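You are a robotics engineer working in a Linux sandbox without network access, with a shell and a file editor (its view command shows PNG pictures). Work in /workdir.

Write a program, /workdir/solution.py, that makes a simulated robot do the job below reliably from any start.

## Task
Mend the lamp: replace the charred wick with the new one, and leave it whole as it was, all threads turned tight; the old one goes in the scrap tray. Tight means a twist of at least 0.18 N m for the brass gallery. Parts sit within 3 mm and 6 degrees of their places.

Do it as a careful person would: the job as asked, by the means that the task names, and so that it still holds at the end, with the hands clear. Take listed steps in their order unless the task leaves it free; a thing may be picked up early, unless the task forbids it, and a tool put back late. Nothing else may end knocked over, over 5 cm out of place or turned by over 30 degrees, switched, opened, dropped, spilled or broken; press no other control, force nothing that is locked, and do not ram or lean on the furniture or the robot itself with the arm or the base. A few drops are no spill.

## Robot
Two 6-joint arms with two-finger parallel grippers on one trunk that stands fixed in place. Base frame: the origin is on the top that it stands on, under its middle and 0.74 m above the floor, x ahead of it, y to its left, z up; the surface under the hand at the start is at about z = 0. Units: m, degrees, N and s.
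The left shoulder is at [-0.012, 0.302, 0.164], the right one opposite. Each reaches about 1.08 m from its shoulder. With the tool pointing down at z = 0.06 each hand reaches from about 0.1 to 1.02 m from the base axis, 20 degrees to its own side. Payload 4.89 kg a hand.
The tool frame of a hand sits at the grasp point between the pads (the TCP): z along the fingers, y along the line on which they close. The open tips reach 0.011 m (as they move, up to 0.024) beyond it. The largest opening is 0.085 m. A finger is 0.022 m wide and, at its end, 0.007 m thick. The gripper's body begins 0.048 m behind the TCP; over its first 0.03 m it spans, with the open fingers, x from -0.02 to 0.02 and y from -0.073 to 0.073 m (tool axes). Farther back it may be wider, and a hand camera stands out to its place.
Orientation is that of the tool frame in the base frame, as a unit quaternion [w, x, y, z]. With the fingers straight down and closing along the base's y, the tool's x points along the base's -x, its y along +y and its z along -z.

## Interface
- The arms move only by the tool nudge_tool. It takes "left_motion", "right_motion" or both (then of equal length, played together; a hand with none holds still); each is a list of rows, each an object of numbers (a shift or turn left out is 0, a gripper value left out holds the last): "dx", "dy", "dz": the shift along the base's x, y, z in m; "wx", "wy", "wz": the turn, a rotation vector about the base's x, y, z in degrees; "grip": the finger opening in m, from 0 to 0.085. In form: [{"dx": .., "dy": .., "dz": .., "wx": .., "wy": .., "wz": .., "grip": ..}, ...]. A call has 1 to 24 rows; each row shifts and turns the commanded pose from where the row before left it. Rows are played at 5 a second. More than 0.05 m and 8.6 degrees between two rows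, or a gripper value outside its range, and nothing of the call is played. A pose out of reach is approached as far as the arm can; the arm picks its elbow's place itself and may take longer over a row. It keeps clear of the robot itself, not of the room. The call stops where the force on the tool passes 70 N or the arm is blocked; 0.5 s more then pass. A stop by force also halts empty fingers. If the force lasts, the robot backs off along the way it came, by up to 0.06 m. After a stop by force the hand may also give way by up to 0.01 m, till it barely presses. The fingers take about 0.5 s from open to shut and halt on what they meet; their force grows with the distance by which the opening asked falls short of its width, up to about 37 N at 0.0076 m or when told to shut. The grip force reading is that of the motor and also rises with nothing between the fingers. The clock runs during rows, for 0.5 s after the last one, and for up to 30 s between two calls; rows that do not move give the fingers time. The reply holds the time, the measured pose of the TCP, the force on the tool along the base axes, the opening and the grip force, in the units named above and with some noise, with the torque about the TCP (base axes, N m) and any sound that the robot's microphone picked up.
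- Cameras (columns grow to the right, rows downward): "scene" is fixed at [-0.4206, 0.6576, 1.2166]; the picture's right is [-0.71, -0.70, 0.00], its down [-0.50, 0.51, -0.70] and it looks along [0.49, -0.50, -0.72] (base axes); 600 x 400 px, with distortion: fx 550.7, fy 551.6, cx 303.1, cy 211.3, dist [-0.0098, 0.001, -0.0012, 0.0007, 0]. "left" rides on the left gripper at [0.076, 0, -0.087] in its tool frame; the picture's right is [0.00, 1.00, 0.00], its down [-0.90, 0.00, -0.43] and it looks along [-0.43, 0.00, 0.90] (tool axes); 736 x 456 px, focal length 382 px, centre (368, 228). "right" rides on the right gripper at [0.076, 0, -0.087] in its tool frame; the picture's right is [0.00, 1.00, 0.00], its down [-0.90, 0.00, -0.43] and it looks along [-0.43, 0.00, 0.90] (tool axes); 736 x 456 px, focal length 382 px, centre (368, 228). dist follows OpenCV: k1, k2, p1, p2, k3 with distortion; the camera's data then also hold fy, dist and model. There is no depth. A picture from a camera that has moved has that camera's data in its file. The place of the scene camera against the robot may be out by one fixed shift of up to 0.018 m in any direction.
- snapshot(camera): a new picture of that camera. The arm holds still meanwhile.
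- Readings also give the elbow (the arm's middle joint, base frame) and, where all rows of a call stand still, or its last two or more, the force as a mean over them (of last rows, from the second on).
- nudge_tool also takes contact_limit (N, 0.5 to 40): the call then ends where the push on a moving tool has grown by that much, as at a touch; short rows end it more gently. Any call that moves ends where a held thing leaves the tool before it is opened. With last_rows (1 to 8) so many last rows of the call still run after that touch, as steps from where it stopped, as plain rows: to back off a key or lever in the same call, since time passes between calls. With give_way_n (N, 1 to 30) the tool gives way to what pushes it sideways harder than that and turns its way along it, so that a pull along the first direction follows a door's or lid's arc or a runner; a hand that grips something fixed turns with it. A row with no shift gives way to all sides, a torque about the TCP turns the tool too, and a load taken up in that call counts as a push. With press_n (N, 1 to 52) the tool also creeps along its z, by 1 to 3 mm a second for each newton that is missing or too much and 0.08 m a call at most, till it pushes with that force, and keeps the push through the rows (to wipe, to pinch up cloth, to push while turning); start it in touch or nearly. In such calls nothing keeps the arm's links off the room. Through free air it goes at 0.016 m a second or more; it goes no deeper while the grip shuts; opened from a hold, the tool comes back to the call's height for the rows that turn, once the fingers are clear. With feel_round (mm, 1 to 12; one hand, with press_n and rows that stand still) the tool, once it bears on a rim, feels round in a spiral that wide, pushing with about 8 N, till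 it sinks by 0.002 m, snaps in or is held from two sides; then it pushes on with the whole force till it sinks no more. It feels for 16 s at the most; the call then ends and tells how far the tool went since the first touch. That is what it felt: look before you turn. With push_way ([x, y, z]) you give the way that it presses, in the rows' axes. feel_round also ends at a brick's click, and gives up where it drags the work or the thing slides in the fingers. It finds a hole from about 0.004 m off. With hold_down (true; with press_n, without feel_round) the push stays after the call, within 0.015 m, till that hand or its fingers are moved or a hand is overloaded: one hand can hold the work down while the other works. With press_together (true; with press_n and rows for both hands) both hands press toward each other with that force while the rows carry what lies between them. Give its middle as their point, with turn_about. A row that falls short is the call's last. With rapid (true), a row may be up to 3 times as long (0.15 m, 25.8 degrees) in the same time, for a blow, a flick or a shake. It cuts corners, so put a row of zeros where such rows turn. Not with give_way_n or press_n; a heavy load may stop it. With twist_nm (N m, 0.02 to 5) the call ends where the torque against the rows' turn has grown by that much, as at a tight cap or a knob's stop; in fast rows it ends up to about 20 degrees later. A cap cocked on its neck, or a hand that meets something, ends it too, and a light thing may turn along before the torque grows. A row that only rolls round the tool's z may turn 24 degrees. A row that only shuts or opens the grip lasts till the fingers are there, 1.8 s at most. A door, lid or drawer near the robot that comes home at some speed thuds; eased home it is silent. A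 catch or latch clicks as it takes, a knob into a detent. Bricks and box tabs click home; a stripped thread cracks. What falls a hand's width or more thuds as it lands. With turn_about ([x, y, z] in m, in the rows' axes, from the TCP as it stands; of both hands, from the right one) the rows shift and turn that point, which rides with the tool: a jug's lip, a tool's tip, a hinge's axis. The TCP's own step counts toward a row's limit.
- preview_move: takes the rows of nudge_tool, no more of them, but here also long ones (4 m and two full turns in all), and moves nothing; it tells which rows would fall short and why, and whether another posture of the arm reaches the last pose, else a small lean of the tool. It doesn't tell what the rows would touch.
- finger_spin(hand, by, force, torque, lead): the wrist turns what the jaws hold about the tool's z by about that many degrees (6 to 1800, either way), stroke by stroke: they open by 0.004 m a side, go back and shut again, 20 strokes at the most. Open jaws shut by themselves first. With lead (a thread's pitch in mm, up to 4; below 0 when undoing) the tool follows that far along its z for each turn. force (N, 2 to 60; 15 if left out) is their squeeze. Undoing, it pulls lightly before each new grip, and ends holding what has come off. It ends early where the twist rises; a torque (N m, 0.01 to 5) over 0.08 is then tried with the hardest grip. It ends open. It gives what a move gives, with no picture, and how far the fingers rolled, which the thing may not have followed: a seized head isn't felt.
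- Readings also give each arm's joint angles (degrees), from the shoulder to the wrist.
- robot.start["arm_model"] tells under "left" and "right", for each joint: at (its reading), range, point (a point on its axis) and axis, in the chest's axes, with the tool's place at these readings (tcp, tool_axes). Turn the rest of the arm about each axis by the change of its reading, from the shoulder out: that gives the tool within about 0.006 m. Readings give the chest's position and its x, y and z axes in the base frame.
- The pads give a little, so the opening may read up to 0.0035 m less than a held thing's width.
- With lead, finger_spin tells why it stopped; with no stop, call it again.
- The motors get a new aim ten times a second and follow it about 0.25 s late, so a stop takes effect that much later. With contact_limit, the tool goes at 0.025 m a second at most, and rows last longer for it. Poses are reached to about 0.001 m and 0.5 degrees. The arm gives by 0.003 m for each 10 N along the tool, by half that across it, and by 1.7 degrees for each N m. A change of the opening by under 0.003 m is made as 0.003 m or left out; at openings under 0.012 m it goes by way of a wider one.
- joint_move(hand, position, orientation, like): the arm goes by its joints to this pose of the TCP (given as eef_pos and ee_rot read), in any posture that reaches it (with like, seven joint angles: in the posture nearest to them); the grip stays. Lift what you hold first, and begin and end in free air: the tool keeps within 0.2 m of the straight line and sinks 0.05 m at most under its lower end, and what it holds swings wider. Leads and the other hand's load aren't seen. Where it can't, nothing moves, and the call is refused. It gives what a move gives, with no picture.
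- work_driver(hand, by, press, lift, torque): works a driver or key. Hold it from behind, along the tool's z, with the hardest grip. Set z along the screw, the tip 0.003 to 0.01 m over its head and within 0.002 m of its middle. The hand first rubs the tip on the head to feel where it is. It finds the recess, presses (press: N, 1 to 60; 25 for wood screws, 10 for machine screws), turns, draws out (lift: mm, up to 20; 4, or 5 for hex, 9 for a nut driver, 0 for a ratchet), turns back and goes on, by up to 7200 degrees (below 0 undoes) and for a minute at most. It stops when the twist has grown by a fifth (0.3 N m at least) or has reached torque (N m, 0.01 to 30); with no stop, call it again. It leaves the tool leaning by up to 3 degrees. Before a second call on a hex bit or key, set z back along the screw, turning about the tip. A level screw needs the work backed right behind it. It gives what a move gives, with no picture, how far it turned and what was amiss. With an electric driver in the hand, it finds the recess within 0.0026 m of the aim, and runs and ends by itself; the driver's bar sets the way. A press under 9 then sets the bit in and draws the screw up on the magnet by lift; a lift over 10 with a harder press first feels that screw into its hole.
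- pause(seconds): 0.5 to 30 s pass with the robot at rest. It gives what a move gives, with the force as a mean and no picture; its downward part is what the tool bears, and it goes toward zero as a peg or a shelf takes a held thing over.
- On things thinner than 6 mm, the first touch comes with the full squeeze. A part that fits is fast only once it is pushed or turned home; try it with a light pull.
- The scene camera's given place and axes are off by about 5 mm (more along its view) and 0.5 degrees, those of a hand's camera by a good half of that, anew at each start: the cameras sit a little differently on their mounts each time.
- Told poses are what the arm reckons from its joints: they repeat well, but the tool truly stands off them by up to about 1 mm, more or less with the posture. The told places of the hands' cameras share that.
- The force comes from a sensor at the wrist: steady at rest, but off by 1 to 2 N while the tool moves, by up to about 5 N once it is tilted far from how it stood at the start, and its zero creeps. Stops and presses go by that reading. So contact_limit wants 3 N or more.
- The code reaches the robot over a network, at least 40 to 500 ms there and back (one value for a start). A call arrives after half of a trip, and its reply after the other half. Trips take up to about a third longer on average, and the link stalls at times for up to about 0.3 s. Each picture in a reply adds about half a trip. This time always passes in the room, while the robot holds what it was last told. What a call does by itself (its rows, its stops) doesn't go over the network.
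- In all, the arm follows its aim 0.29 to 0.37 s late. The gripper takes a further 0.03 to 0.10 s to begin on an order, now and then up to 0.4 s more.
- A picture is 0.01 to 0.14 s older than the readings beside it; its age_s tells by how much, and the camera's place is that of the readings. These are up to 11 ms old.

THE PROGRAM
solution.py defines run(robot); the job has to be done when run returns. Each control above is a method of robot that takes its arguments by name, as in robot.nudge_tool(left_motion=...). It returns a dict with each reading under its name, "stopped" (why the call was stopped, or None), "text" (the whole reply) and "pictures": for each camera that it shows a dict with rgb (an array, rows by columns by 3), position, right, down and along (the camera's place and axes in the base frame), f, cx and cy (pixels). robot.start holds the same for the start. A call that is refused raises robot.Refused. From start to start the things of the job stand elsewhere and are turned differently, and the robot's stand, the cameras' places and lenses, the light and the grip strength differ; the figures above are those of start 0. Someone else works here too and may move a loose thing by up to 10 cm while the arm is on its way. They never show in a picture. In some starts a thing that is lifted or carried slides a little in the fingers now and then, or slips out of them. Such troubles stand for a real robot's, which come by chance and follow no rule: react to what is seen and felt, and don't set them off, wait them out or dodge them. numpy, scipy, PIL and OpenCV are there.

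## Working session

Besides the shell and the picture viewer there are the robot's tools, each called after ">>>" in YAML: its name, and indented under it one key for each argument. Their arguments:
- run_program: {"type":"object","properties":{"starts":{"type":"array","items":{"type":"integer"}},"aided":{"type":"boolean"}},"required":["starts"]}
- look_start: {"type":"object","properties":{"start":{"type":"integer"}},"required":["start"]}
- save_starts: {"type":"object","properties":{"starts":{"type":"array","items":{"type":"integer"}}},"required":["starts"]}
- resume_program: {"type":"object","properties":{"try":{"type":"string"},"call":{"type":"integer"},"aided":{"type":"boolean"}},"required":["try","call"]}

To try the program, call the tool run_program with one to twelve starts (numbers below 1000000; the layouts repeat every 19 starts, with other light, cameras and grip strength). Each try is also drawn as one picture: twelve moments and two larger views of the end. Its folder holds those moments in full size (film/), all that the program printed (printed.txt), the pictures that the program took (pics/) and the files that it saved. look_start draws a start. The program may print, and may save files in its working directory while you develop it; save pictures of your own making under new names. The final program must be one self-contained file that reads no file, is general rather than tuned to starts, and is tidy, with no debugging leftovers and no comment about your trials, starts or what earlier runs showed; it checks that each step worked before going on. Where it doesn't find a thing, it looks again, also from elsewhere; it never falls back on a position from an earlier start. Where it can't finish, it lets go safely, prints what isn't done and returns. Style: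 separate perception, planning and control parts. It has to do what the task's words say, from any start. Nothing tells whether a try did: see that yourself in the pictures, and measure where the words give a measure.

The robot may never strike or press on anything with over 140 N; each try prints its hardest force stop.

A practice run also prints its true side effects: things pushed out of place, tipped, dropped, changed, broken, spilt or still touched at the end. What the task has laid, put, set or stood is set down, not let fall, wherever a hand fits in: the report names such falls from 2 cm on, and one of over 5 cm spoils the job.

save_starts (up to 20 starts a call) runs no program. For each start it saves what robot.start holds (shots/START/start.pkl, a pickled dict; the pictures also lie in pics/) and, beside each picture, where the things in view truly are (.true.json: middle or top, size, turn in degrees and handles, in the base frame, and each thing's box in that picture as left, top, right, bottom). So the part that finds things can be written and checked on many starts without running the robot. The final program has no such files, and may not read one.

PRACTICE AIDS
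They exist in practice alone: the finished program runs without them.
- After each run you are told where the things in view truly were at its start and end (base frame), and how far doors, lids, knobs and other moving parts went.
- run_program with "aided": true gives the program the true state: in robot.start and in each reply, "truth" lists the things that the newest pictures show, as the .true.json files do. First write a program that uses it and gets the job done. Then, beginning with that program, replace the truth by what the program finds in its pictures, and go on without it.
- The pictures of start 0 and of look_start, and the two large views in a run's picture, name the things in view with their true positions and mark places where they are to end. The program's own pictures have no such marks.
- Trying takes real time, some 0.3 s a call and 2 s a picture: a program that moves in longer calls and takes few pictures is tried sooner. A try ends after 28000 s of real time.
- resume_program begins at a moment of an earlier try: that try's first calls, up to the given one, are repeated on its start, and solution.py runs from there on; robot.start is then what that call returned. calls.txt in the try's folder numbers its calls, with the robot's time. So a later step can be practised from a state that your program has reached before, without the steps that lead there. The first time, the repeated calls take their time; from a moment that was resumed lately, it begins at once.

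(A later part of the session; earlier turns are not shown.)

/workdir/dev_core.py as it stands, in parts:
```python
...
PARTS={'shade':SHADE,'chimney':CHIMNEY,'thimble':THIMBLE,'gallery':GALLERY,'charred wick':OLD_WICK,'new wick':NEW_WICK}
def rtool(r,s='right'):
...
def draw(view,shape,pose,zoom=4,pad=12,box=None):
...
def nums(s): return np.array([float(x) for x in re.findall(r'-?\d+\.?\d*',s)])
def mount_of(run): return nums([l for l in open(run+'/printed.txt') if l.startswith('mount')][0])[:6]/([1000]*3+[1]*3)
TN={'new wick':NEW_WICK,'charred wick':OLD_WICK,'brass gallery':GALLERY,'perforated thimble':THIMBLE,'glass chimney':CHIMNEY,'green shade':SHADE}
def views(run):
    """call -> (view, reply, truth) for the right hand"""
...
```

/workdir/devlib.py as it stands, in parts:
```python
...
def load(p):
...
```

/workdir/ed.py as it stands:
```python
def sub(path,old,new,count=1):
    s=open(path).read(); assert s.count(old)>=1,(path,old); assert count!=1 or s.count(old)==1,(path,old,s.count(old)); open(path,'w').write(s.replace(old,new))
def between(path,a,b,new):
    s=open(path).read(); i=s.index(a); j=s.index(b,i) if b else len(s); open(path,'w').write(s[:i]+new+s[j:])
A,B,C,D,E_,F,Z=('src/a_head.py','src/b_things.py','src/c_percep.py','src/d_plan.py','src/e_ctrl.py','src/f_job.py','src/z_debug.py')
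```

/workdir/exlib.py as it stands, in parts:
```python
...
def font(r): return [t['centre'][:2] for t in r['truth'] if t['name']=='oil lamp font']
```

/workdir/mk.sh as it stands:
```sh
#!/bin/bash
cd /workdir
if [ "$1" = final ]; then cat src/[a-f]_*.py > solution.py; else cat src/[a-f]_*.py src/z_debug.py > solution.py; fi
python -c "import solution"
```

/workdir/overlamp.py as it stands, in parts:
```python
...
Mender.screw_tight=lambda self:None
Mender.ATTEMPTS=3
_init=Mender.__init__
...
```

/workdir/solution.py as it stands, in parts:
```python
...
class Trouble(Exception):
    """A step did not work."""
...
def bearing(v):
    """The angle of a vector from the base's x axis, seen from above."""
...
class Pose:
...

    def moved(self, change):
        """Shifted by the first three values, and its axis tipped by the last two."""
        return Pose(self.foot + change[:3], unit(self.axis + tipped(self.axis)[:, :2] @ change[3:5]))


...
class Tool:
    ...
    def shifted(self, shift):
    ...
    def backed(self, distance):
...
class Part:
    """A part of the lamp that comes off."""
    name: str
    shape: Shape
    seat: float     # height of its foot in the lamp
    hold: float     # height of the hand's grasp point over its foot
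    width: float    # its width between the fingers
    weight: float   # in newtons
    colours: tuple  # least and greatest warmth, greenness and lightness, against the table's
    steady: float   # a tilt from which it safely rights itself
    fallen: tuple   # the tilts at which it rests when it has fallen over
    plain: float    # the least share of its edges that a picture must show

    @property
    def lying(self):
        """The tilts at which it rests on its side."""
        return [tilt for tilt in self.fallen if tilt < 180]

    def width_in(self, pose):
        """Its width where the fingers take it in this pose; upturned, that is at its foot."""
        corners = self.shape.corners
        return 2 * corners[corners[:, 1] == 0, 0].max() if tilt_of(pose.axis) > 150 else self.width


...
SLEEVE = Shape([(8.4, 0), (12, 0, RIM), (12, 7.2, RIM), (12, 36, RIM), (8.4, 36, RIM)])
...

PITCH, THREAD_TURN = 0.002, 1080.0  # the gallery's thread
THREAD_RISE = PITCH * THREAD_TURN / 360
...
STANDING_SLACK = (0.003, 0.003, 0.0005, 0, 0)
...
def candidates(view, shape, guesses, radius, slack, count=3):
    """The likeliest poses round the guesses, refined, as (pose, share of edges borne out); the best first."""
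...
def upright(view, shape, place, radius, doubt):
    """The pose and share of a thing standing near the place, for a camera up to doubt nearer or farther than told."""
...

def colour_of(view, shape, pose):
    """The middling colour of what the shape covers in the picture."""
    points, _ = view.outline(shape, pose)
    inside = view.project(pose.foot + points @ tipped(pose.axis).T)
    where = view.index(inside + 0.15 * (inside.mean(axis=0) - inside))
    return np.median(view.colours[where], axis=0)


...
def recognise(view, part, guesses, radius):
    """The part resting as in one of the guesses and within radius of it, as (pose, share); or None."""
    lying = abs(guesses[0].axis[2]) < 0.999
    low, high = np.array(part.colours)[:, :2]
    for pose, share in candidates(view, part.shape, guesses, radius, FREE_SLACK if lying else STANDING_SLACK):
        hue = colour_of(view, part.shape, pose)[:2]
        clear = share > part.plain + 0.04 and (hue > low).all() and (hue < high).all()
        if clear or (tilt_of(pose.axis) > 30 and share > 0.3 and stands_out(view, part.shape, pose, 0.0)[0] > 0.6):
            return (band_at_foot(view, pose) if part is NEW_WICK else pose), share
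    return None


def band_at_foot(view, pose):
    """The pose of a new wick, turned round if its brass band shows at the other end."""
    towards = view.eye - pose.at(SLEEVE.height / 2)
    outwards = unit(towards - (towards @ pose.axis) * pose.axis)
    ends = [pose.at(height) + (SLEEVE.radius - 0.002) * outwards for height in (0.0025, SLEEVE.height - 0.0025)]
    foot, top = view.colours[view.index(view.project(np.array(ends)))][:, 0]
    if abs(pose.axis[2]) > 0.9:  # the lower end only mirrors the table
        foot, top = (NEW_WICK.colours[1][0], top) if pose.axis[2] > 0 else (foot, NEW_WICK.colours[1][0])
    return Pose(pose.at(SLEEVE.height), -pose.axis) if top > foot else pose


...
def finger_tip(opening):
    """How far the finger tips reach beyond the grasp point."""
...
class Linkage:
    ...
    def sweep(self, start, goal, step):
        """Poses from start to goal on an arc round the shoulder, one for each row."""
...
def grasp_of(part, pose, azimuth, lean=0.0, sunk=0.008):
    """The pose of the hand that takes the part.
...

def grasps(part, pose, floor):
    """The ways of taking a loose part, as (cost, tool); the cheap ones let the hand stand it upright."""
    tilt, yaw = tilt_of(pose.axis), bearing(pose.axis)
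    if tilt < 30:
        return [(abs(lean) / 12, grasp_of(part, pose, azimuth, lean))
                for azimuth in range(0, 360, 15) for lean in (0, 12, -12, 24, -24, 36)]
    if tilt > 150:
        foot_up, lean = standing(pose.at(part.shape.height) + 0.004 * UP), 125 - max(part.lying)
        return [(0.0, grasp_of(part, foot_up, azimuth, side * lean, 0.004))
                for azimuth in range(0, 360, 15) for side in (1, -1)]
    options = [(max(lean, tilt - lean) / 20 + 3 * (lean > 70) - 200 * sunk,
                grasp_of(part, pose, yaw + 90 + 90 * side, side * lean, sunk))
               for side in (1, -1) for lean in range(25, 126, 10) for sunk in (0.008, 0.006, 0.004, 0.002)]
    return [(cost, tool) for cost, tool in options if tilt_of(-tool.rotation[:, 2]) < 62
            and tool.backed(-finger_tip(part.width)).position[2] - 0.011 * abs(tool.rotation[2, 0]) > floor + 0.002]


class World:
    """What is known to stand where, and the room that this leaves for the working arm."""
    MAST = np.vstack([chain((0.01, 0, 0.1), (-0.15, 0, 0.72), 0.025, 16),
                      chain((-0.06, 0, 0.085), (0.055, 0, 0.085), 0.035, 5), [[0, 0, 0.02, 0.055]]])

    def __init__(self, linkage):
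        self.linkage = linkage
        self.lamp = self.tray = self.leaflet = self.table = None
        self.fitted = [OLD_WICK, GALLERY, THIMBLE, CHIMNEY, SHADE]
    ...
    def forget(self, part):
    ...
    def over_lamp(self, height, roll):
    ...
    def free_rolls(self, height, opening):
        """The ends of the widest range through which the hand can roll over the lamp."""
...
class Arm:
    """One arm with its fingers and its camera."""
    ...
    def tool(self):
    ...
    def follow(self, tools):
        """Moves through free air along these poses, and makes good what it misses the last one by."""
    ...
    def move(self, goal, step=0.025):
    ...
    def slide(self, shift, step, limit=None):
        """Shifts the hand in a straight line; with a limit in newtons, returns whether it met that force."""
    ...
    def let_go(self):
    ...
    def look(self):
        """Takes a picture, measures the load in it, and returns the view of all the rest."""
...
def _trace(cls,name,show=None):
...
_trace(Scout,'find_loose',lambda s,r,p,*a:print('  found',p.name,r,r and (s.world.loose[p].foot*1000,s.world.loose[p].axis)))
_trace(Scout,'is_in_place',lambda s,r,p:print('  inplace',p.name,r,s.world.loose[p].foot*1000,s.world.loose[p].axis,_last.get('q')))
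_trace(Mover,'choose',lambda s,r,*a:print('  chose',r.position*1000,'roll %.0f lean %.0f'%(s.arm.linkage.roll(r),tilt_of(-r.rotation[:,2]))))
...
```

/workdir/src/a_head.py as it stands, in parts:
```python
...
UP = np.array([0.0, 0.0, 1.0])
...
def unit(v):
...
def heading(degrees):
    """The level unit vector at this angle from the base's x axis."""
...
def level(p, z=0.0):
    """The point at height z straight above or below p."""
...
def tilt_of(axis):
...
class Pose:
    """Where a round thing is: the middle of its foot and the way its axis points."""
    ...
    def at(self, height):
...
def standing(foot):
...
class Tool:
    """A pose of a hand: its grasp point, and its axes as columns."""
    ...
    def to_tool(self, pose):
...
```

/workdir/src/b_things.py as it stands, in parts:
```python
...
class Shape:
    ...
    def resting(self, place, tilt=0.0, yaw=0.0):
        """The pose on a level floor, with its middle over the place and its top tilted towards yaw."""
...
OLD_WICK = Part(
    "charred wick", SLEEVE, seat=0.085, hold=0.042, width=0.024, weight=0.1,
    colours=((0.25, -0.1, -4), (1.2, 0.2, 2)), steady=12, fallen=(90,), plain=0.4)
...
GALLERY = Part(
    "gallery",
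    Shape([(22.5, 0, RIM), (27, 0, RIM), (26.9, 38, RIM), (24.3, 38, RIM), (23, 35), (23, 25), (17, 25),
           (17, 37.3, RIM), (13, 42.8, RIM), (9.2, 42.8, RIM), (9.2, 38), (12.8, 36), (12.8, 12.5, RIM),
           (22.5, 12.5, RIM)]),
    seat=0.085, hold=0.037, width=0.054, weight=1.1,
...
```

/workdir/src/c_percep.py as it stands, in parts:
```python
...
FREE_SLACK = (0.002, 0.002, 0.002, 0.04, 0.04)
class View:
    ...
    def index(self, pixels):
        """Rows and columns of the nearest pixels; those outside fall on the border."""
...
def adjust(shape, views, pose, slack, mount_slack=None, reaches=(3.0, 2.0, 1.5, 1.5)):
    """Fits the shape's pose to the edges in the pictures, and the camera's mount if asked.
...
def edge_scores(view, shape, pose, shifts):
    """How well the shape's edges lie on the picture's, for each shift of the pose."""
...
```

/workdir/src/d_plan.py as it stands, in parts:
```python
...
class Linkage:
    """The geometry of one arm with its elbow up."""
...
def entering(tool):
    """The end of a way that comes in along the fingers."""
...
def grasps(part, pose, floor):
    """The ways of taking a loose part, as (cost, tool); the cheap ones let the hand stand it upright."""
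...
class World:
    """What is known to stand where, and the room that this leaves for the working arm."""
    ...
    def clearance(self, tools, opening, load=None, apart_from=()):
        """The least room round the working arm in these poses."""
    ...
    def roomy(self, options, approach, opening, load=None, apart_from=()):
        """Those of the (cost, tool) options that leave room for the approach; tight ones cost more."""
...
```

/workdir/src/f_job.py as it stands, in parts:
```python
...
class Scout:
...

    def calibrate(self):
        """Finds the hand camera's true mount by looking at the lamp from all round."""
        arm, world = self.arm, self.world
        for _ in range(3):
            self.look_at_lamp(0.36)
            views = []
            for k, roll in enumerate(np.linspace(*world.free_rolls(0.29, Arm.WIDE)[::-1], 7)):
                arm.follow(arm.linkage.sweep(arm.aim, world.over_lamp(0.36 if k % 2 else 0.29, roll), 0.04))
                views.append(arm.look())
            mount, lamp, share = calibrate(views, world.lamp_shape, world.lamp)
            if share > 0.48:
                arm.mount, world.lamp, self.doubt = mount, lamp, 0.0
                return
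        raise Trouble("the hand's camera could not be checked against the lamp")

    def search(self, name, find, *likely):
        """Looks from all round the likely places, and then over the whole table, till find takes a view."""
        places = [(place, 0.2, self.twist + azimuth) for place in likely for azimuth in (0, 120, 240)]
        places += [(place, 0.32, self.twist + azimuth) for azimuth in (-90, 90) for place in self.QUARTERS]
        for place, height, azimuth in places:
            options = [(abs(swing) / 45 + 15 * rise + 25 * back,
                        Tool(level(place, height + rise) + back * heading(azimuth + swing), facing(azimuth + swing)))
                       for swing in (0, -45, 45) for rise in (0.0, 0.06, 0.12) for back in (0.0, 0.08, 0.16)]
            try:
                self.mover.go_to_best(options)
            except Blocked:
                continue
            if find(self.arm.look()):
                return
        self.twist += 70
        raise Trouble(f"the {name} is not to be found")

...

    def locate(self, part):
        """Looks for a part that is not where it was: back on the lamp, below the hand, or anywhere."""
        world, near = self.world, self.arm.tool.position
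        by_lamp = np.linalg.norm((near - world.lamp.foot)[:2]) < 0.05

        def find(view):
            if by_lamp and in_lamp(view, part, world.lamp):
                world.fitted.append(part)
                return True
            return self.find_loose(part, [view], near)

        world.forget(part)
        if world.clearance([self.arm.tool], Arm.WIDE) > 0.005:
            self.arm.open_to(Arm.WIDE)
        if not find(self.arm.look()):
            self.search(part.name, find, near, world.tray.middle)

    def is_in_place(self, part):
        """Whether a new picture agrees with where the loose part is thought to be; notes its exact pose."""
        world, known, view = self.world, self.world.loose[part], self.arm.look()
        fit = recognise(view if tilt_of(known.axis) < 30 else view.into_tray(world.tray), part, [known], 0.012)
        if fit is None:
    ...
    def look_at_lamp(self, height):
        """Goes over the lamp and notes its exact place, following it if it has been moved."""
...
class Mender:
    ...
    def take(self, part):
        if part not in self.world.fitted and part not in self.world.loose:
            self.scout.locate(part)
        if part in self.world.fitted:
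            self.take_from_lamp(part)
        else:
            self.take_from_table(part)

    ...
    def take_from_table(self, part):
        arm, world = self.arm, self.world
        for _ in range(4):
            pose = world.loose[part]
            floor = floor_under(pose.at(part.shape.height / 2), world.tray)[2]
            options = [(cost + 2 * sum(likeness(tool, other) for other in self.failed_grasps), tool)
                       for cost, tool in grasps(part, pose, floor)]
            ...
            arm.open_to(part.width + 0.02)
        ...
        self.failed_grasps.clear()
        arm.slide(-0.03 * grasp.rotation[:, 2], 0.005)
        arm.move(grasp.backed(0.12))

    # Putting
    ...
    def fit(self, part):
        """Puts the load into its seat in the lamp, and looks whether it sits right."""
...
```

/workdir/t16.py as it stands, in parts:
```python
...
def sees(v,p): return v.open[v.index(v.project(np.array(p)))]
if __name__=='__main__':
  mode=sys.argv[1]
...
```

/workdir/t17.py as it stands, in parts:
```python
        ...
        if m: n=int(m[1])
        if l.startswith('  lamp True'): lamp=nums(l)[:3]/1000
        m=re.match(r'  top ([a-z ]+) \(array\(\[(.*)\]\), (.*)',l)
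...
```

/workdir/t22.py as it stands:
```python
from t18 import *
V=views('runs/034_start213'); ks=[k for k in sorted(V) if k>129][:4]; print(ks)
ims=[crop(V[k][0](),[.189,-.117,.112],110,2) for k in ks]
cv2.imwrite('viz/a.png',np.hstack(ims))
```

```bash
cd /workdir; cat > t23.py <<'EOF'
from dev_core import *
def directions(n):
    z=1-(2*np.arange(n)+1)/n
    return [np.sqrt(1-h*h)*heading(137.508*k)+h*UP for k,h in enumerate(z)]
def lodged(view,part,lamp,n):
    middle=level(lamp.foot,0.122)
    guesses=[Pose(middle-axis*part.shape.height/2,axis) for axis in directions(n)]
    peaks=sorted((peak for guess in guesses for peak in search(view,part.shape,guess,0.05)),key=lambda p:-p[0])
    return [(s,)+adjust(part.shape,[view],p,(0.004,0.004,0.006,0.08,0.08),reaches=(4,3,3,2,1.5,1.5)) for s,p in peaks[:12]]
if __name__=='__main__':
  for run in sys.argv[2:]:
    run='runs/'+run; V=views(run); txt=open(run+'/printed.txt').read()
    d=int(re.findall(r'   #(\d+)',txt[:txt.index('>> DROP gallery')])[-1]); lamp=standing(nums([l for l in txt[:txt.index('>> DROP gallery')].split('\n') if l.startswith('  lamp True')][-1])[:3]/1000)
    T=[V[k][2]['brass gallery'] for k in sorted(V) if k>d and 'brass gallery' in V[k][2]][-1]
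    ks=[k for k in sorted(V) if k>d and np.linalg.norm((rtool(V[k][1]).position-lamp.foot)[:2])<0.09]
    ks=[k for k in ks if rtool(V[k][1]).position[2]>0.3][:1]+ks[1:2]
    for k in ks:
        v=V[k][0](); t=time.process_time(); F=lodged(v,GALLERY,lamp,int(sys.argv[1])); o=sorted(range(len(F)),key=lambda i:-F[i][2])
        print(run[-3:],k,'tcp',(rtool(V[k][1]).position-lamp.foot)*1000,'t %.0f'%(time.process_time()-t),'true tilt',T['tilt'],' | '.join('#%d s%.2f q%.2f t%.0f d%.1f'%(i,F[i][0],F[i][2],tilt_of(F[i][1].axis),1000*np.linalg.norm(F[i][1].at(0.0214)-T['centre'])) for i in o[:4]),flush=True)
EOF
(timeout 550 python t23.py 400 036_start210 036_start211 036_start213 > viz/o1.txt 2>&1 &  timeout 550 python t23.py 400 036_start215 036_start216 036_start217 > viz/o2.txt 2>&1; wait); cat viz/o1.txt viz/o2.txt
```

```text
210 162 tcp [ 50.07 -50.44 320.2 ] t 15 true tilt 31 #4 s0.75 q0.79 t31 d2.2 | #1 s0.76 q0.77 t29 d3.6 | #0 s0.80 q0.76 t18 d4.3 | #5 s0.75 q0.75 t26 d2.9
210 132 tcp [ -1.53 -35.74 206.2 ] t 49 true tilt 31 #0 s0.68 q0.89 t31 d1.0 | #1 s0.61 q0.88 t31 d1.1 | #8 s0.54 q0.63 t150 d6.1 | #7 s0.54 q0.55 t26 d2.1
211 133 tcp [ -2.81  -1.19 191.6 ] t 54 true tilt 19 #0 s0.66 q0.95 t19 d0.8 | #1 s0.62 q0.95 t19 d0.8 | #10 s0.54 q0.70 t18 d4.6 | #2 s0.60 q0.59 t24 d1.7
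213 162 tcp [ 49.35  49.8  319.6 ] t 20 true tilt 90 #10 s0.49 q0.52 t64 d36.7 | #1 s0.55 q0.44 t72 d33.5 | #9 s0.49 q0.43 t69 d14.3 | #11 s0.49 q0.41 t64 d41.5
213 132 tcp [-20.35  -1.6  212.7 ] t 51 true tilt 90 #9 s0.46 q0.49 t64 d16.0 | #4 s0.46 q0.43 t48 d26.7 | #5 s0.46 q0.42 t52 d30.8 | #8 s0.46 q0.42 t61 d55.7
215 166 tcp [-50.2   49.55 319.6 ] t 17 true tilt 90 #0 s0.55 q0.47 t87 d51.7 | #11 s0.49 q0.38 t73 d69.4 | #1 s0.52 q0.38 t90 d42.5 | #3 s0.51 q0.37 t67 d88.7
215 132 tcp [-16.2    6.55 205.  ] t 46 true tilt 90 #1 s0.55 q0.41 t49 d48.0 | #5 s0.53 q0.40 t49 d52.2 | #0 s0.55 q0.40 t52 d39.0 | #2 s0.54 q0.37 t58 d41.1
216 163 tcp [ 49.85 -49.97 319.9 ] t 15 true tilt 23 #1 s0.79 q0.68 t24 d3.2 | #0 s0.79 q0.68 t33 d6.7 | #3 s0.79 q0.67 t18 d2.5 | #2 s0.79 q0.66 t25 d7.4
216 133 tcp [ 24.85  32.73 202.6 ] t 38 true tilt 23 #0 s0.68 q0.82 t22 d1.3 | #1 s0.60 q0.81 t22 d1.4 | #2 s0.57 q0.57 t22 d5.9 | #7 s0.55 q0.49 t153 d6.2
217 175 tcp [-49.9   49.75 320.  ] t 18 true tilt 22 #0 s0.73 q0.84 t22 d0.7 | #4 s0.64 q0.83 t22 d0.9 | #2 s0.68 q0.65 t25 d4.4 | #3 s0.64 q0.62 t25 d4.1
217 140 tcp [-35.   -24.85 201.5 ] t 58 true tilt 22 #0 s0.70 q0.86 t23 d0.4 | #4 s0.63 q0.85 t22 d0.3 | #1 s0.64 q0.68 t32 d3.6 | #5 s0.61 q0.67 t33 d4.2
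```

```bash
cd /workdir; cat > t24.py <<'EOF'
from t23 import *
ims=[]
for run in ['036_start213','036_start215','034_start213']:
    run='runs/'+run; V=views(run); txt=open(run+'/printed.txt').read()
    d=int(re.findall(r'   #(\d+)',txt[:txt.index('>> DROP gallery')])[-1]); lamp=standing(nums([l for l in txt[:txt.index('>> DROP gallery')].split('\n') if l.startswith('  lamp True')][-1])[:3]/1000)
    T=[V[k][2]['brass gallery'] for k in sorted(V) if k>d and 'brass gallery' in V[k][2]][-1]
    ks=[k for k in sorted(V) if k>d and np.linalg.norm((rtool(V[k][1]).position-lamp.foot)[:2])<0.09]
    row=[]
    for k in ks[1:4]+[k for k in ks if rtool(V[k][1]).position[2]>0.3][:1]:
        v=V[k][0](); c=np.array(T['centre']); F=[]
        for s in (1,-1):
            ax=s*unit(level(c-lamp.foot)); p=Pose(c-0.0214*ax,ax); sc=search(v,GALLERY.shape,p,0.004)[0]; F.append((sc[0],)+adjust(GALLERY.shape,[v],sc[1],FREE_SLACK))
        print(run,k,[(round(float(f[0]),2),round(float(f[2]),2),round(tilt_of(f[1].axis))) for f in F])
        row.append(cv2.resize(draw(v,GALLERY.shape,max(F,key=lambda f:f[2])[1],3,25),(330,300)))
    ims.append(np.hstack(row+[row[0]*0]*(4-len(row))))
cv2.imwrite('viz/a.png',np.vstack(ims))
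EOF
python t24.py
```

```text
runs/036_start213 132 [(0.59, 0.66, 89), (0.35, 0.5, 89)]
runs/036_start213 136 [(0.56, 0.68, 89), (0.38, 0.42, 89)]
runs/036_start213 141 [(0.63, 0.88, 91), (0.46, 0.74, 90)]
runs/036_start213 162 [(0.62, 0.53, 90), (0.29, 0.32, 89)]
runs/036_start215 132 [(0.56, 0.51, 90), (0.28, 0.31, 90)]
runs/036_start215 136 [(0.57, 0.55, 89), (0.42, 0.4, 90)]
runs/036_start215 141 [(0.42, 0.48, 92), (0.43, 0.42, 91)]
runs/036_start215 166 [(0.53, 0.54, 90), (0.39, 0.33, 91)]
runs/034_start213 191 [(0.36, 0.66, 89), (0.24, 0.5, 91)]
runs/034_start213 247 [(0.45, 0.65, 90), (0.38, 0.62, 91)]
runs/034_start213 276 [(0.31, 0.51, 89), (0.25, 0.43, 92)]
runs/034_start213 162 [(0.44, 0.68, 91), (0.38, 0.66, 91)]
```

View /workdir/viz/a.png

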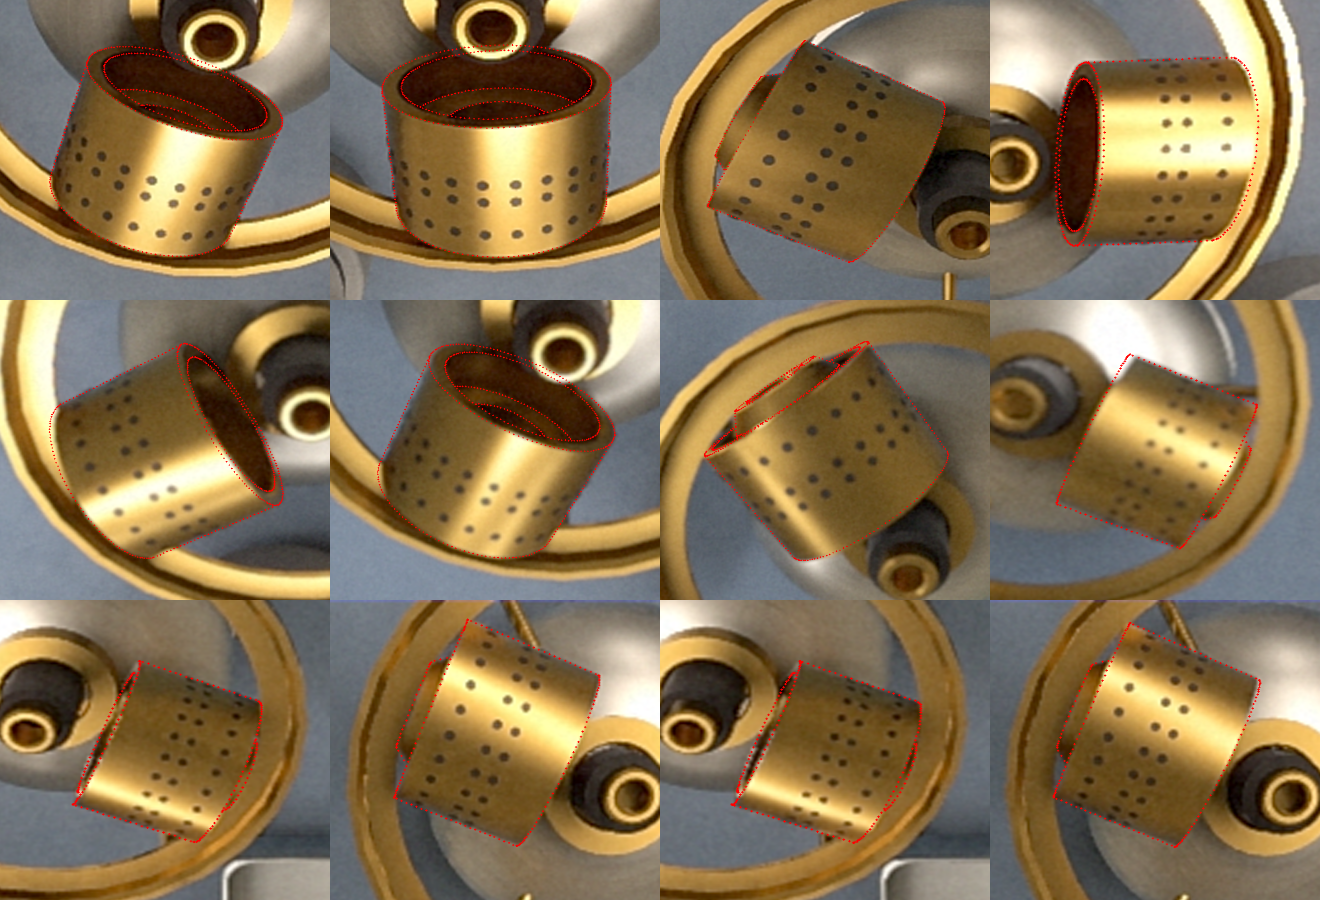

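```bash
cd /workdir; cat > t25.py <<'EOF'
from dev_core import *
LEDGES=((0.005, 0.097), (0.039, 0.097), (0.043, 0.085))
def perched(views, part, lamp):
    shape=part.shape
    shifts = 0.002 * np.array(list(product(range(-2, 3), repeat=3)))
    guesses = [shape.resting(level(lamp.foot + radius * heading(azimuth), height), tilt, azimuth + way)
               for radius, height in LEDGES for azimuth in range(0, 360, 8) for tilt in range(10, 171, 10) for way in (0,180)]
    scores = np.array([sum(edge_scores(view, shape, pose, shifts) for view in views) for pose in guesses])
    best = np.argsort(-scores.max(axis=1))[:8]
    return [(scores[k].max()/len(views),)+adjust(shape, views, Pose(guesses[k].foot + shifts[scores[k].argmax()], guesses[k].axis), FREE_SLACK) for k in best]
if __name__=='__main__':
  for run in sys.argv[2:]:
    run='runs/'+run; V=views(run); txt=open(run+'/printed.txt').read()
    d=int(re.findall(r'   #(\d+)',txt[:txt.index('>> DROP gallery')])[-1]); lamp=standing(nums([l for l in txt[:txt.index('>> DROP gallery')].split('\n') if l.startswith('  lamp True')][-1])[:3]/1000)
    T=[V[k][2]['brass gallery'] for k in sorted(V) if k>d and 'brass gallery' in V[k][2]][-1]
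    ks=[k for k in sorted(V) if k>d and np.linalg.norm((rtool(V[k][1]).position-lamp.foot)[:2])<0.09]
    ks=[k for k in ks if rtool(V[k][1]).position[2]>0.3][:2]+ks[2:4]; ks=ks[:3]
    t=time.process_time(); part=PARTS[sys.argv[1]]; F=perched([V[k][0]() for k in ks],part,lamp); o=sorted(range(len(F)),key=lambda i:-F[i][2])
    print(run[-3:],ks,'t %.0f'%(time.process_time()-t),'true tilt',T['tilt'],' | '.join('#%d s%.2f q%.2f t%.0f d%.1f'%(i,F[i][0],F[i][2],tilt_of(F[i][1].axis),1000*np.linalg.norm(F[i][1].at(0.0214)-T['centre'])) for i in o[:2]+o[-2:]),flush=True)
EOF
(timeout 570 python t25.py gallery 036_start210 036_start211 036_start213 034_start213 > viz/o1.txt 2>&1 &  timeout 570 sh -c 'python t25.py gallery 036_start215 036_start216 036_start217; python t25.py thimble 036_start215 036_start216; python t25.py "new wick" 036_start215' > viz/o2.txt 2>&1; wait); cat viz/o1.txt viz/o2.txt
```

```text
210 [162, 203, 136] t 45 true tilt 31 #0 s0.72 q0.84 t31 d0.7 | #1 s0.70 q0.84 t31 d0.7 | #5 s0.60 q0.53 t38 d3.4 | #7 s0.59 q0.50 t22 d5.1
211 [137, 142] t 34 true tilt 19 #1 s0.71 q0.92 t19 d1.3 | #3 s0.68 q0.91 t19 d1.3 | #6 s0.59 q0.61 t14 d0.8 | #7 s0.58 q0.56 t12 d1.8
213 [162, 203, 136] t 44 true tilt 90 #0 s0.54 q0.64 t89 d0.8 | #4 s0.38 q0.59 t89 d0.1 | #3 s0.39 q0.33 t50 d39.2 | #5 s0.38 q0.28 t50 d40.2
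213 [162, 191, 247] t 43 true tilt 90 #0 s0.48 q0.69 t89 d1.7 | #6 s0.37 q0.35 t71 d78.4 | #3 s0.39 q0.29 t61 d84.1 | #7 s0.37 q0.27 t71 d79.6
215 [166, 207, 136] t 46 true tilt 90 #0 s0.45 q0.48 t89 d0.5 | #1 s0.42 q0.43 t91 d4.9 | #5 s0.33 q0.29 t89 d3.5 | #7 s0.32 q0.27 t70 d56.8
216 [163, 204, 137] t 43 true tilt 23 #0 s0.76 q0.78 t22 d0.8 | #1 s0.72 q0.77 t22 d0.8 | #6 s0.64 q0.48 t28 d4.5 | #7 s0.64 q0.37 t29 d5.2
217 [175, 216, 145] t 44 true tilt 22 #5 s0.65 q0.83 t22 d1.0 | #1 s0.67 q0.82 t22 d1.0 | #7 s0.58 q0.58 t159 d4.5 | #6 s0.59 q0.47 t38 d5.8
215 [166, 207, 136] t 25 true tilt 90 #3 s0.62 q0.50 t12 d45.8 | #7 s0.61 q0.50 t19 d45.5 | #2 s0.62 q0.42 t11 d45.5 | #5 s0.61 q0.42 t10 d45.5
216 [163, 204, 137] t 26 true tilt 23 #6 s0.42 q0.34 t10 d43.4 | #3 s0.42 q0.34 t10 d42.9 | #5 s0.42 q0.29 t20 d42.4 | #0 s0.43 q0.28 t20 d42.8
215 [166, 207, 136] t 24 true tilt 90 #0 s0.48 q0.48 t170 d45.5 | #6 s0.46 q0.45 t170 d45.7 | #5 s0.47 q0.41 t170 d44.4 | #1 s0.47 q0.34 t11 d45.0
```

```bash
cd /workdir; cat > t26.py <<'EOF'
from dev_core import *
start,log=pickle.load(open('runs/036_start213/log.pkl','rb'))[:2]
w=World(Linkage(start,'right')); w.lamp=standing([0.15,-0.1,0]); w.fitted=[OLD_WICK]
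for name,(r,z,t,way) in dict(b=(43,112,90,0),b2=(43,112,90,180),a=(38,127,23,0),a2=(42,127,31,0),c=(6,125,19,0),up=(39,127,157,180)).items():
  for spare in (0.02,0.014,0.01):
    out=[]
    for az in (0,90,180,270):
        ax=np.sin(np.radians(t))*heading(az+way)+np.cos(np.radians(t))*UP
        pose=Pose(w.lamp.foot+r/1000*heading(az)+z/1000*UP-0.0214*ax,ax)
        for shift in (0,0.01):
            G=[(c,Tool(g.position-shift*ax,g.rotation)) for c,g in grasps(GALLERY,pose,0.0)]
            K=w.roomy(G,entering,0.054+spare,None,(GALLERY,))
            if K:
                c,g=min(K,key=lambda k:k[0]); out.append('%d:%2d l%.0f c%.0f'%(shift*1000,len(K),tilt_of(-g.to_tool(pose).axis),1000*w.clearance(entering(g),0.054+spare)))
            else: out.append('-')
    print(name,spare,' | '.join(out))
EOF
python t26.py
```

```text
b 0.02 - | - | - | - | - | - | - | -
b 0.014 - | - | - | - | - | - | - | -
b 0.01 - | - | - | - | - | - | - | -
b2 0.02 0:36 l45 c4 | - | 0:20 l55 c4 | - | 0:36 l45 c4 | - | 0:24 l45 c4 | -
b2 0.014 0:60 l45 c5 | - | 0:39 l55 c5 | - | 0:60 l45 c5 | - | 0:44 l45 c5 | -
b2 0.01 0:80 l45 c6 | - | 0:56 l55 c6 | - | 0:80 l45 c6 | - | 0:60 l45 c6 | -
a 0.02 0:18 l0 c9 | 10: 7 l12 c5 | 0:16 l0 c9 | 10: 7 l12 c5 | 0:22 l0 c9 | 10: 7 l12 c5 | 0:17 l0 c9 | 10: 6 l12 c5
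a 0.014 0:28 l0 c9 | 10:12 l0 c3 | 0:26 l0 c9 | 10:10 l0 c3 | 0:33 l0 c9 | 10:14 l0 c3 | 0:21 l0 c9 | 10: 8 l0 c3
a 0.01 0:28 l0 c8 | 10:12 l0 c4 | 0:26 l0 c8 | 10:10 l0 c4 | 0:33 l0 c8 | 10:14 l0 c4 | 0:21 l0 c8 | 10: 8 l0 c4
a2 0.02 0:52 l25 c9 | 10:53 l25 c7 | 0:40 l25 c9 | 10:40 l25 c7 | 0:52 l25 c9 | 10:53 l25 c7 | 0:48 l25 c9 | 10:47 l25 c7
a2 0.014 0:52 l25 c9 | 10:53 l25 c5 | 0:40 l25 c9 | 10:40 l25 c5 | 0:52 l25 c9 | 10:53 l25 c5 | 0:48 l25 c9 | 10:47 l25 c5
a2 0.01 0:52 l25 c9 | 10:53 l25 c5 | 0:40 l25 c9 | 10:40 l25 c5 | 0:52 l25 c9 | 10:53 l25 c5 | 0:48 l25 c9 | 10:47 l25 c5
c 0.02 0:119 l0 c19 | 10:109 l0 c16 | 0:106 l0 c19 | 10:102 l0 c16 | 0:97 l0 c19 | 10:91 l0 c16 | 0:104 l0 c19 | 10:94 l0 c16
c 0.014 0:119 l0 c21 | 10:113 l0 c19 | 0:106 l0 c21 | 10:104 l0 c19 | 0:97 l0 c21 | 10:92 l0 c19 | 0:104 l0 c21 | 10:98 l0 c19
c 0.01 0:119 l0 c21 | 10:114 l0 c19 | 0:106 l0 c21 | 10:104 l0 c19 | 0:97 l0 c21 | 10:93 l0 c19 | 0:104 l0 c21 | 10:99 l0 c19
up 0.02 0:36 l122 c25 | 10:36 l123 c27 | 0:32 l122 c25 | 10:32 l122 c31 | 0:33 l122 c25 | 10:33 l122 c31 | 0:32 l122 c25 | 10:32 l122 c31
up 0.014 0:36 l122 c25 | 10:36 l122 c27 | 0:32 l122 c25 | 10:32 l122 c31 | 0:33 l122 c25 | 10:33 l122 c31 | 0:32 l122 c25 | 10:32 l122 c31
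up 0.01 0:28 l122 c25 | 10:36 l123 c27 | 0:26 l122 c25 | 10:32 l122 c31 | 0:27 l122 c25 | 10:33 l122 c31 | 0:28 l122 c25 | 10:32 l122 c31
```

```bash
cd /workdir; cat > e2.py <<'EOF'
from ed import *
sub(B,'''    def width_in(self, pose):
        """Its width where the fingers take it in this pose; upturned, that is at its foot."""
        corners = self.shape.corners
        return 2 * corners[corners[:, 1] == 0, 0].max() if tilt_of(pose.axis) > 150 else self.width
''','''    @property
    def foot_width(self):
        return 2 * self.shape.corners[self.shape.corners[:, 1] == 0, 0].max()

    def width_in(self, pose):
        """Its width where the fingers take it in this pose; upturned, that is at its foot."""
        return self.foot_width if tilt_of(pose.axis) > 150 else self.width
''')
sub(B,'''PITCH, THREAD_TURN''','''LEDGES = ((0.005, 0.097), (0.039, 0.097), (0.043, 0.085))  # radius and height at which a part may lodge on the font
PITCH, THREAD_TURN''')
sub(A,'''    def moved(self, change):''','''    def flipped(self, length):
        """The pose of a thing of this length that lies in the same place, end for end."""
        return Pose(self.at(length), -self.axis)

    def moved(self, change):''')
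sub(C,'''    return Pose(pose.at(SLEEVE.height), -pose.axis) if top > foot else pose''','''    return pose.flipped(SLEEVE.height) if top > foot else pose''')
sub(C,'''def colour_of(view, shape, pose):''','''def lodged(views, part, lamp):
    """The pose of a part that has fallen onto the font and lodged there; None if the views show none."""
    shape, shifts = part.shape, 0.002 * np.array(list(product(range(-2, 3), repeat=3)))
    guesses = [shape.resting(level(lamp.foot + radius * heading(azimuth), height), tilt, azimuth + way)
               for radius, height in LEDGES for azimuth in range(0, 360, 8)
               for tilt in range(10, 171, 10) for way in (0, 180)]
    scores = np.array([sum(edge_scores(view, shape, guess, shifts) for view in views) for guess in guesses])
    fits = [adjust(shape, views, Pose(guesses[k].foot + shifts[scores[k].argmax()], guesses[k].axis), FREE_SLACK)
            for k in np.argsort(-scores.max(axis=1))[:8]]
    pose, share = max(fits, key=lambda fit: fit[1])
    return pose if share > part.plain and has_hue(views[0], part, pose) else None


def has_hue(view, part, pose):
    low, high = np.array(part.colours)[:, :2]
    hue = colour_of(view, part.shape, pose)[:2]
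    return (hue > low).all() and (hue < high).all()


def colour_of(view, shape, pose):''')
sub(C,'''    low, high = np.array(part.colours)[:, :2]
    for pose, share in candidates(view, part.shape, guesses, radius, FREE_SLACK if lying else STANDING_SLACK):
        hue = colour_of(view, part.shape, pose)[:2]
        clear = share > part.plain + 0.04 and (hue > low).all() and (hue < high).all()
''','''    for pose, share in candidates(view, part.shape, guesses, radius, FREE_SLACK if lying else STANDING_SLACK):
        clear = share > part.plain + 0.04 and has_hue(view, part, pose)
''')
between(D,'def grasps(part, pose, floor):','class World:','''def crosswise_grasps(part, pose, floor):
    """The ways of taking a lying part near its top, as (cost, tool); the cheap ones let the hand stand it upright."""
    tilt, yaw = tilt_of(pose.axis), bearing(pose.axis)
    options = [(max(lean, tilt - lean) / 20 + 3 * (lean > 70) - 200 * sunk,
                grasp_of(part, pose, yaw + 90 + 90 * side, side * lean, sunk))
               for side in (1, -1) for lean in range(25, 126, 10) for sunk in (0.008, 0.006, 0.004, 0.002)]
    return [(cost, tool) for cost, tool in options if tilt_of(-tool.rotation[:, 2]) < 62
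            and tool.backed(-finger_tip(part.width)).position[2] - 0.011 * abs(tool.rotation[2, 0]) > floor + 0.002]


def grasps(part, pose, floor):
    """The ways of taking a loose part that stands, is upturned or lies, as (cost, tool)."""
    flipped = pose.flipped(part.shape.height)
    if tilt_of(pose.axis) < 30:
        return [(abs(lean) / 12, grasp_of(part, pose, azimuth, lean))
                for azimuth in range(0, 360, 15) for lean in (0, 12, -12, 24, -24, 36)]
    if tilt_of(flipped.axis) < 30:
        foot_up, lean = Pose(flipped.at(0.004), flipped.axis), 125 - max(part.lying)
        return [(0.0, grasp_of(part, foot_up, azimuth, side * lean, 0.004))
                for azimuth in range(0, 360, 15) for side in (1, -1)]
    by_foot = crosswise_grasps(part, flipped, floor) if abs(part.foot_width - part.width) < 0.002 else []
    return crosswise_grasps(part, pose, floor) + [(cost + 8.0, tool) for cost, tool in by_foot]


''')
between(F,'    def calibrate(self):','    def search(self','''    def circle_lamp(self, count):
        """Views of the lamp from all round it."""
        arm, world, views = self.arm, self.world, []
        self.look_at_lamp(0.36)
        for k, roll in enumerate(np.linspace(*world.free_rolls(0.29, Arm.WIDE)[::-1], count)):
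            arm.follow(arm.linkage.sweep(arm.aim, world.over_lamp(0.36 if k % 2 else 0.29, roll), 0.04))
            views.append(arm.look())
        return views

    def calibrate(self):
        """Finds the hand camera's true mount from its views of the lamp."""
        for _ in range(3):
            mount, lamp, share = calibrate(self.circle_lamp(7), self.world.lamp_shape, self.world.lamp)
            if share > 0.48:
                self.arm.mount, self.world.lamp, self.doubt = mount, lamp, 0.0
                return
        raise Trouble("the hand's camera could not be checked against the lamp")

''')
sub(F,'''    def locate(self, part):
        """Looks for a part that is not where it was: back on the lamp, below the hand, or anywhere."""''','''    def find_lodged(self, part):
        """Notes the part's pose if it has lodged on the font."""
        pose = lodged(self.circle_lamp(3), part, self.world.lamp)
        if pose is not None:
            self.world.loose[part] = pose
        return pose is not None

    def locate(self, part):
        """Looks for a part that is not where it was: back in the lamp, below the hand, or anywhere."""''')
sub(F,'''        if not find(self.arm.look()):
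            self.search(part.name, find, near, world.tray.middle)
''','''        try:
            if not find(self.arm.look()):
                self.search(part.name, find, near, world.tray.middle)
        except Trouble:
            if not self.find_lodged(part):
                raise
''')
sub(F,'''            world.forget(part)
            raise Trouble(f"the {part.name} does not show on the lamp")''','''            world.forget(part)
            self.scout.find_lodged(part)
            raise Trouble(f"the {part.name} does not show in its seat")''')
sub(F,'''        arm.slide(-0.03 * grasp.rotation[:, 2], 0.005)
        arm.move(grasp.backed(0.12))
''','''        way = UP if pose.foot[2] > 0.05 else -grasp.rotation[:, 2]
        if arm.slide(0.03 * way, 0.005, part.weight + 6.0):
            arm.let_go()
            raise Trouble(f"the {part.name} is caught on something")
        arm.move(grasp.shifted(0.12 * way))
''')
sub(Z,"_trace(Scout,'is_in_place'","_trace(Scout,'find_lodged',lambda s,r,p:print('  lodged',p.name,r,r and (s.world.loose[p].foot*1000,s.world.loose[p].axis)))\n_trace(Scout,'is_in_place'")
EOF
python e2.py; sed -i 's/take_from_table/take_loose/g' src/f_job.py; ./mk.sh; echo 'PART,CYCLES=GALLERY,2' >> solution.py; cat overlamp.py >> solution.py; sed -i 's/Mender.ATTEMPTS=3/Mender.ATTEMPTS=4/' solution.py; python -c "import solution"
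```

```text
(no output)
```

>>> run_program:
  starts: [210,211,213,216,215,217]
  aided: true

```text
start 210: the program ran to its end; ended at 640 s after 328 calls; force stops 0; side effects: none; picture: runs/037_start210/film.png
truly, at the start (base frame, m): new wick middle [0.269, 0.145, 0.018], turned 140.0 degrees; glass chimney middle [0.15, 0.0, 0.178], turned -90.0 degrees; green shade middle [0.15, 0.0, 0.159], turned -90.0 degrees; scrap tray top [0.264, -0.187, 0.004], turned -120.0 degrees; leaflet middle [0.444, 0.34, 0.133], turned -96.0 degrees
truly, at the end (base frame, m): new wick middle [0.269, 0.145, 0.018], turned 140.0 degrees; perforated thimble middle [0.205, 0.255, 0.015], turned -150.0 degrees; glass chimney middle [0.445, -0.045, 0.068], turned -179.0 degrees; green shade middle [0.43, -0.36, 0.044], turned 136.0 degrees; brass gallery middle [0.15, -0.001, 0.113], turned -84.0 degrees; scrap tray top [0.264, -0.187, 0.004], turned -120.0 degrees; scrap tray middle [0.264, -0.187, 0.013], turned -120.0 degrees
                                                                                                                                                                                                                                                                                                                                                                                                                                                                                                                                                                                                                                                                                                                                                                                                                                                                                                                                                                                                                                                                                                                                                                                                                                                                                                                                                                       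                                                                                                                                                                                                                                                                                                                                                                                                                                                                                                                                                                                                                                                                                                                                                                                                                                                                           
EVENTS 2 TROUBLES ['off 48 up 11 -> r 38 z 128 tilt 21', '#235 the hand cannot get there', '#235 the gallery is not to be found', '#273 the gallery does not sit right', '#287 the gallery does not come off', '#307 the gallery does not come off', '#322 the gallery does not come off', '#322 there were too many setbacks with the gallery']

start 211: the program ran to its end; ended at 656 s after 382 calls; force stops 0; side effects: none; picture: runs/037_start211/film.png
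truly, at the start (base frame, m): new wick middle [0.224, 0.214, 0.018], turned 58.0 degrees; glass chimney middle [0.15, 0.1, 0.178], turned -90.0 degrees; green shade middle [0.15, 0.1, 0.159], turned -90.0 degrees; scrap tray top [0.278, -0.103, 0.004], turned -94.0 degrees; leaflet middle [0.406, 0.441, 0.133], turned -89.0 degrees; oil lamp font middle [0.15, 0.1, 0.065], turned -90.0 degrees; scrap tray middle [0.278, -0.103, 0.013], turned -94.0 degrees
truly, at the end (base frame, m): new wick middle [0.224, 0.214, 0.018], turned 58.0 degrees; perforated thimble middle [0.459, -0.165, 0.015], turned 160.0 degrees; glass chimney middle [0.384, 0.075, 0.068], turned -170.0 degrees; green shade middle [0.4, -0.375, 0.044], turned 129.0 degrees; brass gallery middle [0.147, 0.097, 0.116], turned -154.0 degrees; scrap tray top [0.278, -0.103, 0.004], turned -94.0 degrees; scrap tray middle [0.278, -0.103, 0.013], turned -94.0 degrees
                                                                                                                                                                                                                                                                                                                                                                                                                                                                                                                                                                                                                                                                                                                                                                                                                                                                                                                                                                                                                                                                                                                                                                                                                                                                                                                                                                                                                                                                                                    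                                                                                                                                                                                                                                                                                                                                                                                                                                                                                                                                                                                                                                                                                                                                             
EVENTS 6 TROUBLES ['off 21 up 28 -> r 43 z 112 tilt 89', '#235 the hand cannot get there', '#235 the gallery is not to be found', '#319 the gallery does not sit right', '#333 the gallery does not come off', '#361 the gallery does not sit right', '#375 the gallery does not come off', '#375 there were too many setbacks with the gallery']

start 213: the program ran to its end; ended at 427 s after 223 calls; force stops 0; side effects: none; picture: runs/037_start213/film.png
truly, at the start (base frame, m): new wick middle [0.171, 0.035, 0.018], turned 132.0 degrees; glass chimney middle [0.15, -0.1, 0.178], turned -90.0 degrees; green shade middle [0.15, -0.1, 0.159], turned -90.0 degrees; scrap tray top [0.255, -0.281, 0.004], turned -89.0 degrees; leaflet middle [0.469, 0.125, 0.133], turned -98.0 degrees
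truly, at the end (base frame, m): new wick middle [0.171, 0.035, 0.018], turned 132.0 degrees; perforated thimble middle [0.445, -0.255, 0.015], turned 159.0 degrees; glass chimney middle [0.22, 0.195, 0.068], turned -141.0 degrees; green shade middle [0.385, -0.524, 0.044], turned 115.0 degrees; brass gallery middle [0.153, -0.101, 0.113], turned 41.0 degrees; scrap tray top [0.255, -0.281, 0.004], turned -89.0 degrees; scrap tray middle [0.255, -0.281, 0.013], turned -89.0 degrees; oil lamp font middle [0.153, -0.101, 0.065], turned 133.0 degrees
                                                                                                                                                                                                                                                                                                                                                                                                                                                                                                                                                                                                                                                                                                                                                                                                                                                                                                                                                                                                                                                                                                                                                                                                                                                                                                                                                                                                                                                                                                                                                                                                                                                                                                                                                                                                                                                                                                                    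                                                                                                                                                                                                                                                                                                                                                                                                           
EVENTS 2 TROUBLES ['off 8 up 2 -> r 2 z 116 tilt 7', '#150 the gallery does not come off', '#165 the gallery does not come off', '#198 the gallery does not sit right', '#217 the gallery does not come off', '#217 there were too many setbacks with the gallery']

start 216: the program ran to its end; ended at 883 s after 460 calls; force stops 0; side effects: none; picture: runs/037_start216/film.png
truly, at the start (base frame, m): new wick middle [0.153, 0.267, 0.018], turned 34.0 degrees; glass chimney middle [0.15, 0.0, 0.178], turned -90.0 degrees; green shade middle [0.15, 0.0, 0.159], turned -90.0 degrees; scrap tray top [0.266, -0.283, 0.004], turned -114.0 degrees; leaflet middle [0.412, 0.207, 0.133], turned -86.0 degrees
truly, at the end (base frame, m): new wick middle [0.153, 0.267, 0.018], turned 34.0 degrees; perforated thimble middle [0.295, -0.134, 0.015], turned -180.0 degrees; glass chimney middle [0.43, -0.15, 0.068], turned 166.0 degrees; green shade middle [0.43, -0.495, 0.044], turned 120.0 degrees; brass gallery middle [0.504, -0.256, 0.021], turned 29.0 degrees; charred wick middle [0.15, -0.001, 0.103], turned -90.0 degrees; scrap tray top [0.266, -0.283, 0.004], turned -114.0 degrees; scrap tray middle [0.266, -0.283, 0.013], turned -114.0 degrees; oil lamp font middle [0.15, 0.0, 0.065], turned -90.0 degrees
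                                                                                                                                                                                                                                                                                                                                                                                                                                                                                                                                                                                                                                                                                                                                                                                                                                                                                                                                                                                                                                                                                                                                                                                                                                                                                                                                                                                                                                                                                                                                                                                                                                                                                                                                                                                                                                                
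EVENTS 4 TROUBLES ['off 15 up 2 -> r 42 z 112 tilt 89', '#236 the hand cannot get there', '#236 the gallery is not to be found', '#261 the gallery is caught on something', '#374 the gallery is not to be found', '#432 the right hand did not get where it was sent', '#433 the right hand did not get where it was sent', '#435 the right hand did not get where it was sent', '#436 the right hand did not get where it was sent', '#438 the right hand did not get where it was sent', '#439 the right hand did not get where it was sent', '#439 there were too many setbacks with the gallery', '#441 the right hand did not get where it was sent', '#442 the right hand did not get where it was sent', '#460 the hand cannot get there']

start 215: the program ran to its end; ended at 471 s after 262 calls; force stops 0; side effects: none; picture: runs/037_start215/film.png
truly, at the start (base frame, m): new wick middle [0.153, 0.235, 0.018], turned 46.0 degrees; glass chimney middle [0.15, 0.1, 0.178], turned -90.0 degrees; green shade middle [0.15, 0.1, 0.159], turned -90.0 degrees; brass gallery middle [0.15, 0.1, 0.107], turned -90.0 degrees; leaflet middle [0.439, 0.424, 0.133], turned -93.0 degrees; oil lamp font middle [0.15, 0.1, 0.065], turned -90.0 degrees
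truly, at the end (base frame, m): new wick middle [0.153, 0.235, 0.018], turned 46.0 degrees; perforated thimble middle [0.4, -0.435, 0.015], turned 114.0 degrees; glass chimney middle [0.385, -0.239, 0.068], turned 160.0 degrees; green shade middle [0.37, -0.015, 0.044], turned 174.0 degrees; brass gallery middle [0.148, 0.097, 0.113], turned -58.0 degrees; scrap tray top [0.144, -0.212, 0.004], turned -62.0 degrees
                                                                                                                                                                                                                                                                                                                                                                                                                                                                                                                                                                                                                                                                                                                                                                                                                                                                                                                                                                                                                                                                                                                                                                                                                                                                                                                                                                                                                                                                                                                                                                                                                                                                                                                                                                                                                                                                                                                                                                                                                                                          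                                                                                                                                                                                                                                                          
EVENTS 2 TROUBLES ['off 3 up 16 -> r 5 z 126 tilt 20', '#182 the gallery does not show in its seat', '#210 the gallery does not sit right', '#229 the gallery does not come off', '#258 the gallery does not sit right', '#258 there were too many setbacks with the gallery']

start 217: the program ran to its end; ended at 615 s after 346 calls; force stops 0; side effects: none; picture: runs/037_start217/film.png
truly, at the start (base frame, m): new wick middle [0.011, 0.145, 0.018], turned -67.0 degrees; glass chimney middle [0.15, 0.1, 0.178], turned -90.0 degrees; green shade middle [0.15, 0.1, 0.159], turned -90.0 degrees; scrap tray top [0.347, -0.128, 0.004], turned -124.0 degrees; leaflet middle [0.425, 0.288, 0.133], turned -74.0 degrees; scrap tray middle [0.347, -0.128, 0.013], turned -124.0 degrees
truly, at the end (base frame, m): new wick middle [0.011, 0.145, 0.018], turned -67.0 degrees; perforated thimble middle [0.325, 0.045, 0.015], turned -171.0 degrees; glass chimney middle [0.206, -0.09, 0.068], turned -170.0 degrees; green shade middle [0.431, -0.42, 0.044], turned 129.0 degrees; brass gallery middle [0.143, 0.093, 0.113], turned 24.0 degrees; scrap tray top [0.347, -0.128, 0.004], turned -124.0 degrees; scrap tray middle [0.347, -0.128, 0.013], turned -124.0 degrees
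                                                                                                                                                                                                                                                                                                                                                                                                                                                                                                                                                                                                                                                                                                                                                                                                                                                                                                                                                                                                                                                                                                                                                                                                                                                                                                                                                                                                                                                                                                                                                                                                                                                                                                                                                                                                                                                                                                                                                                                                                                                                                                                                                                                                                                                 
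EVENTS 4 TROUBLES ['off 48 up 14 -> r 40 z 127 tilt 27', '#243 the hand cannot get there', '#243 the gallery is not to be found', '#280 the gallery does not sit right', '#294 the gallery does not come off', '#309 the gallery does not come off', '#342 the gallery does not sit right', '#342 there were too many setbacks with the gallery']
```

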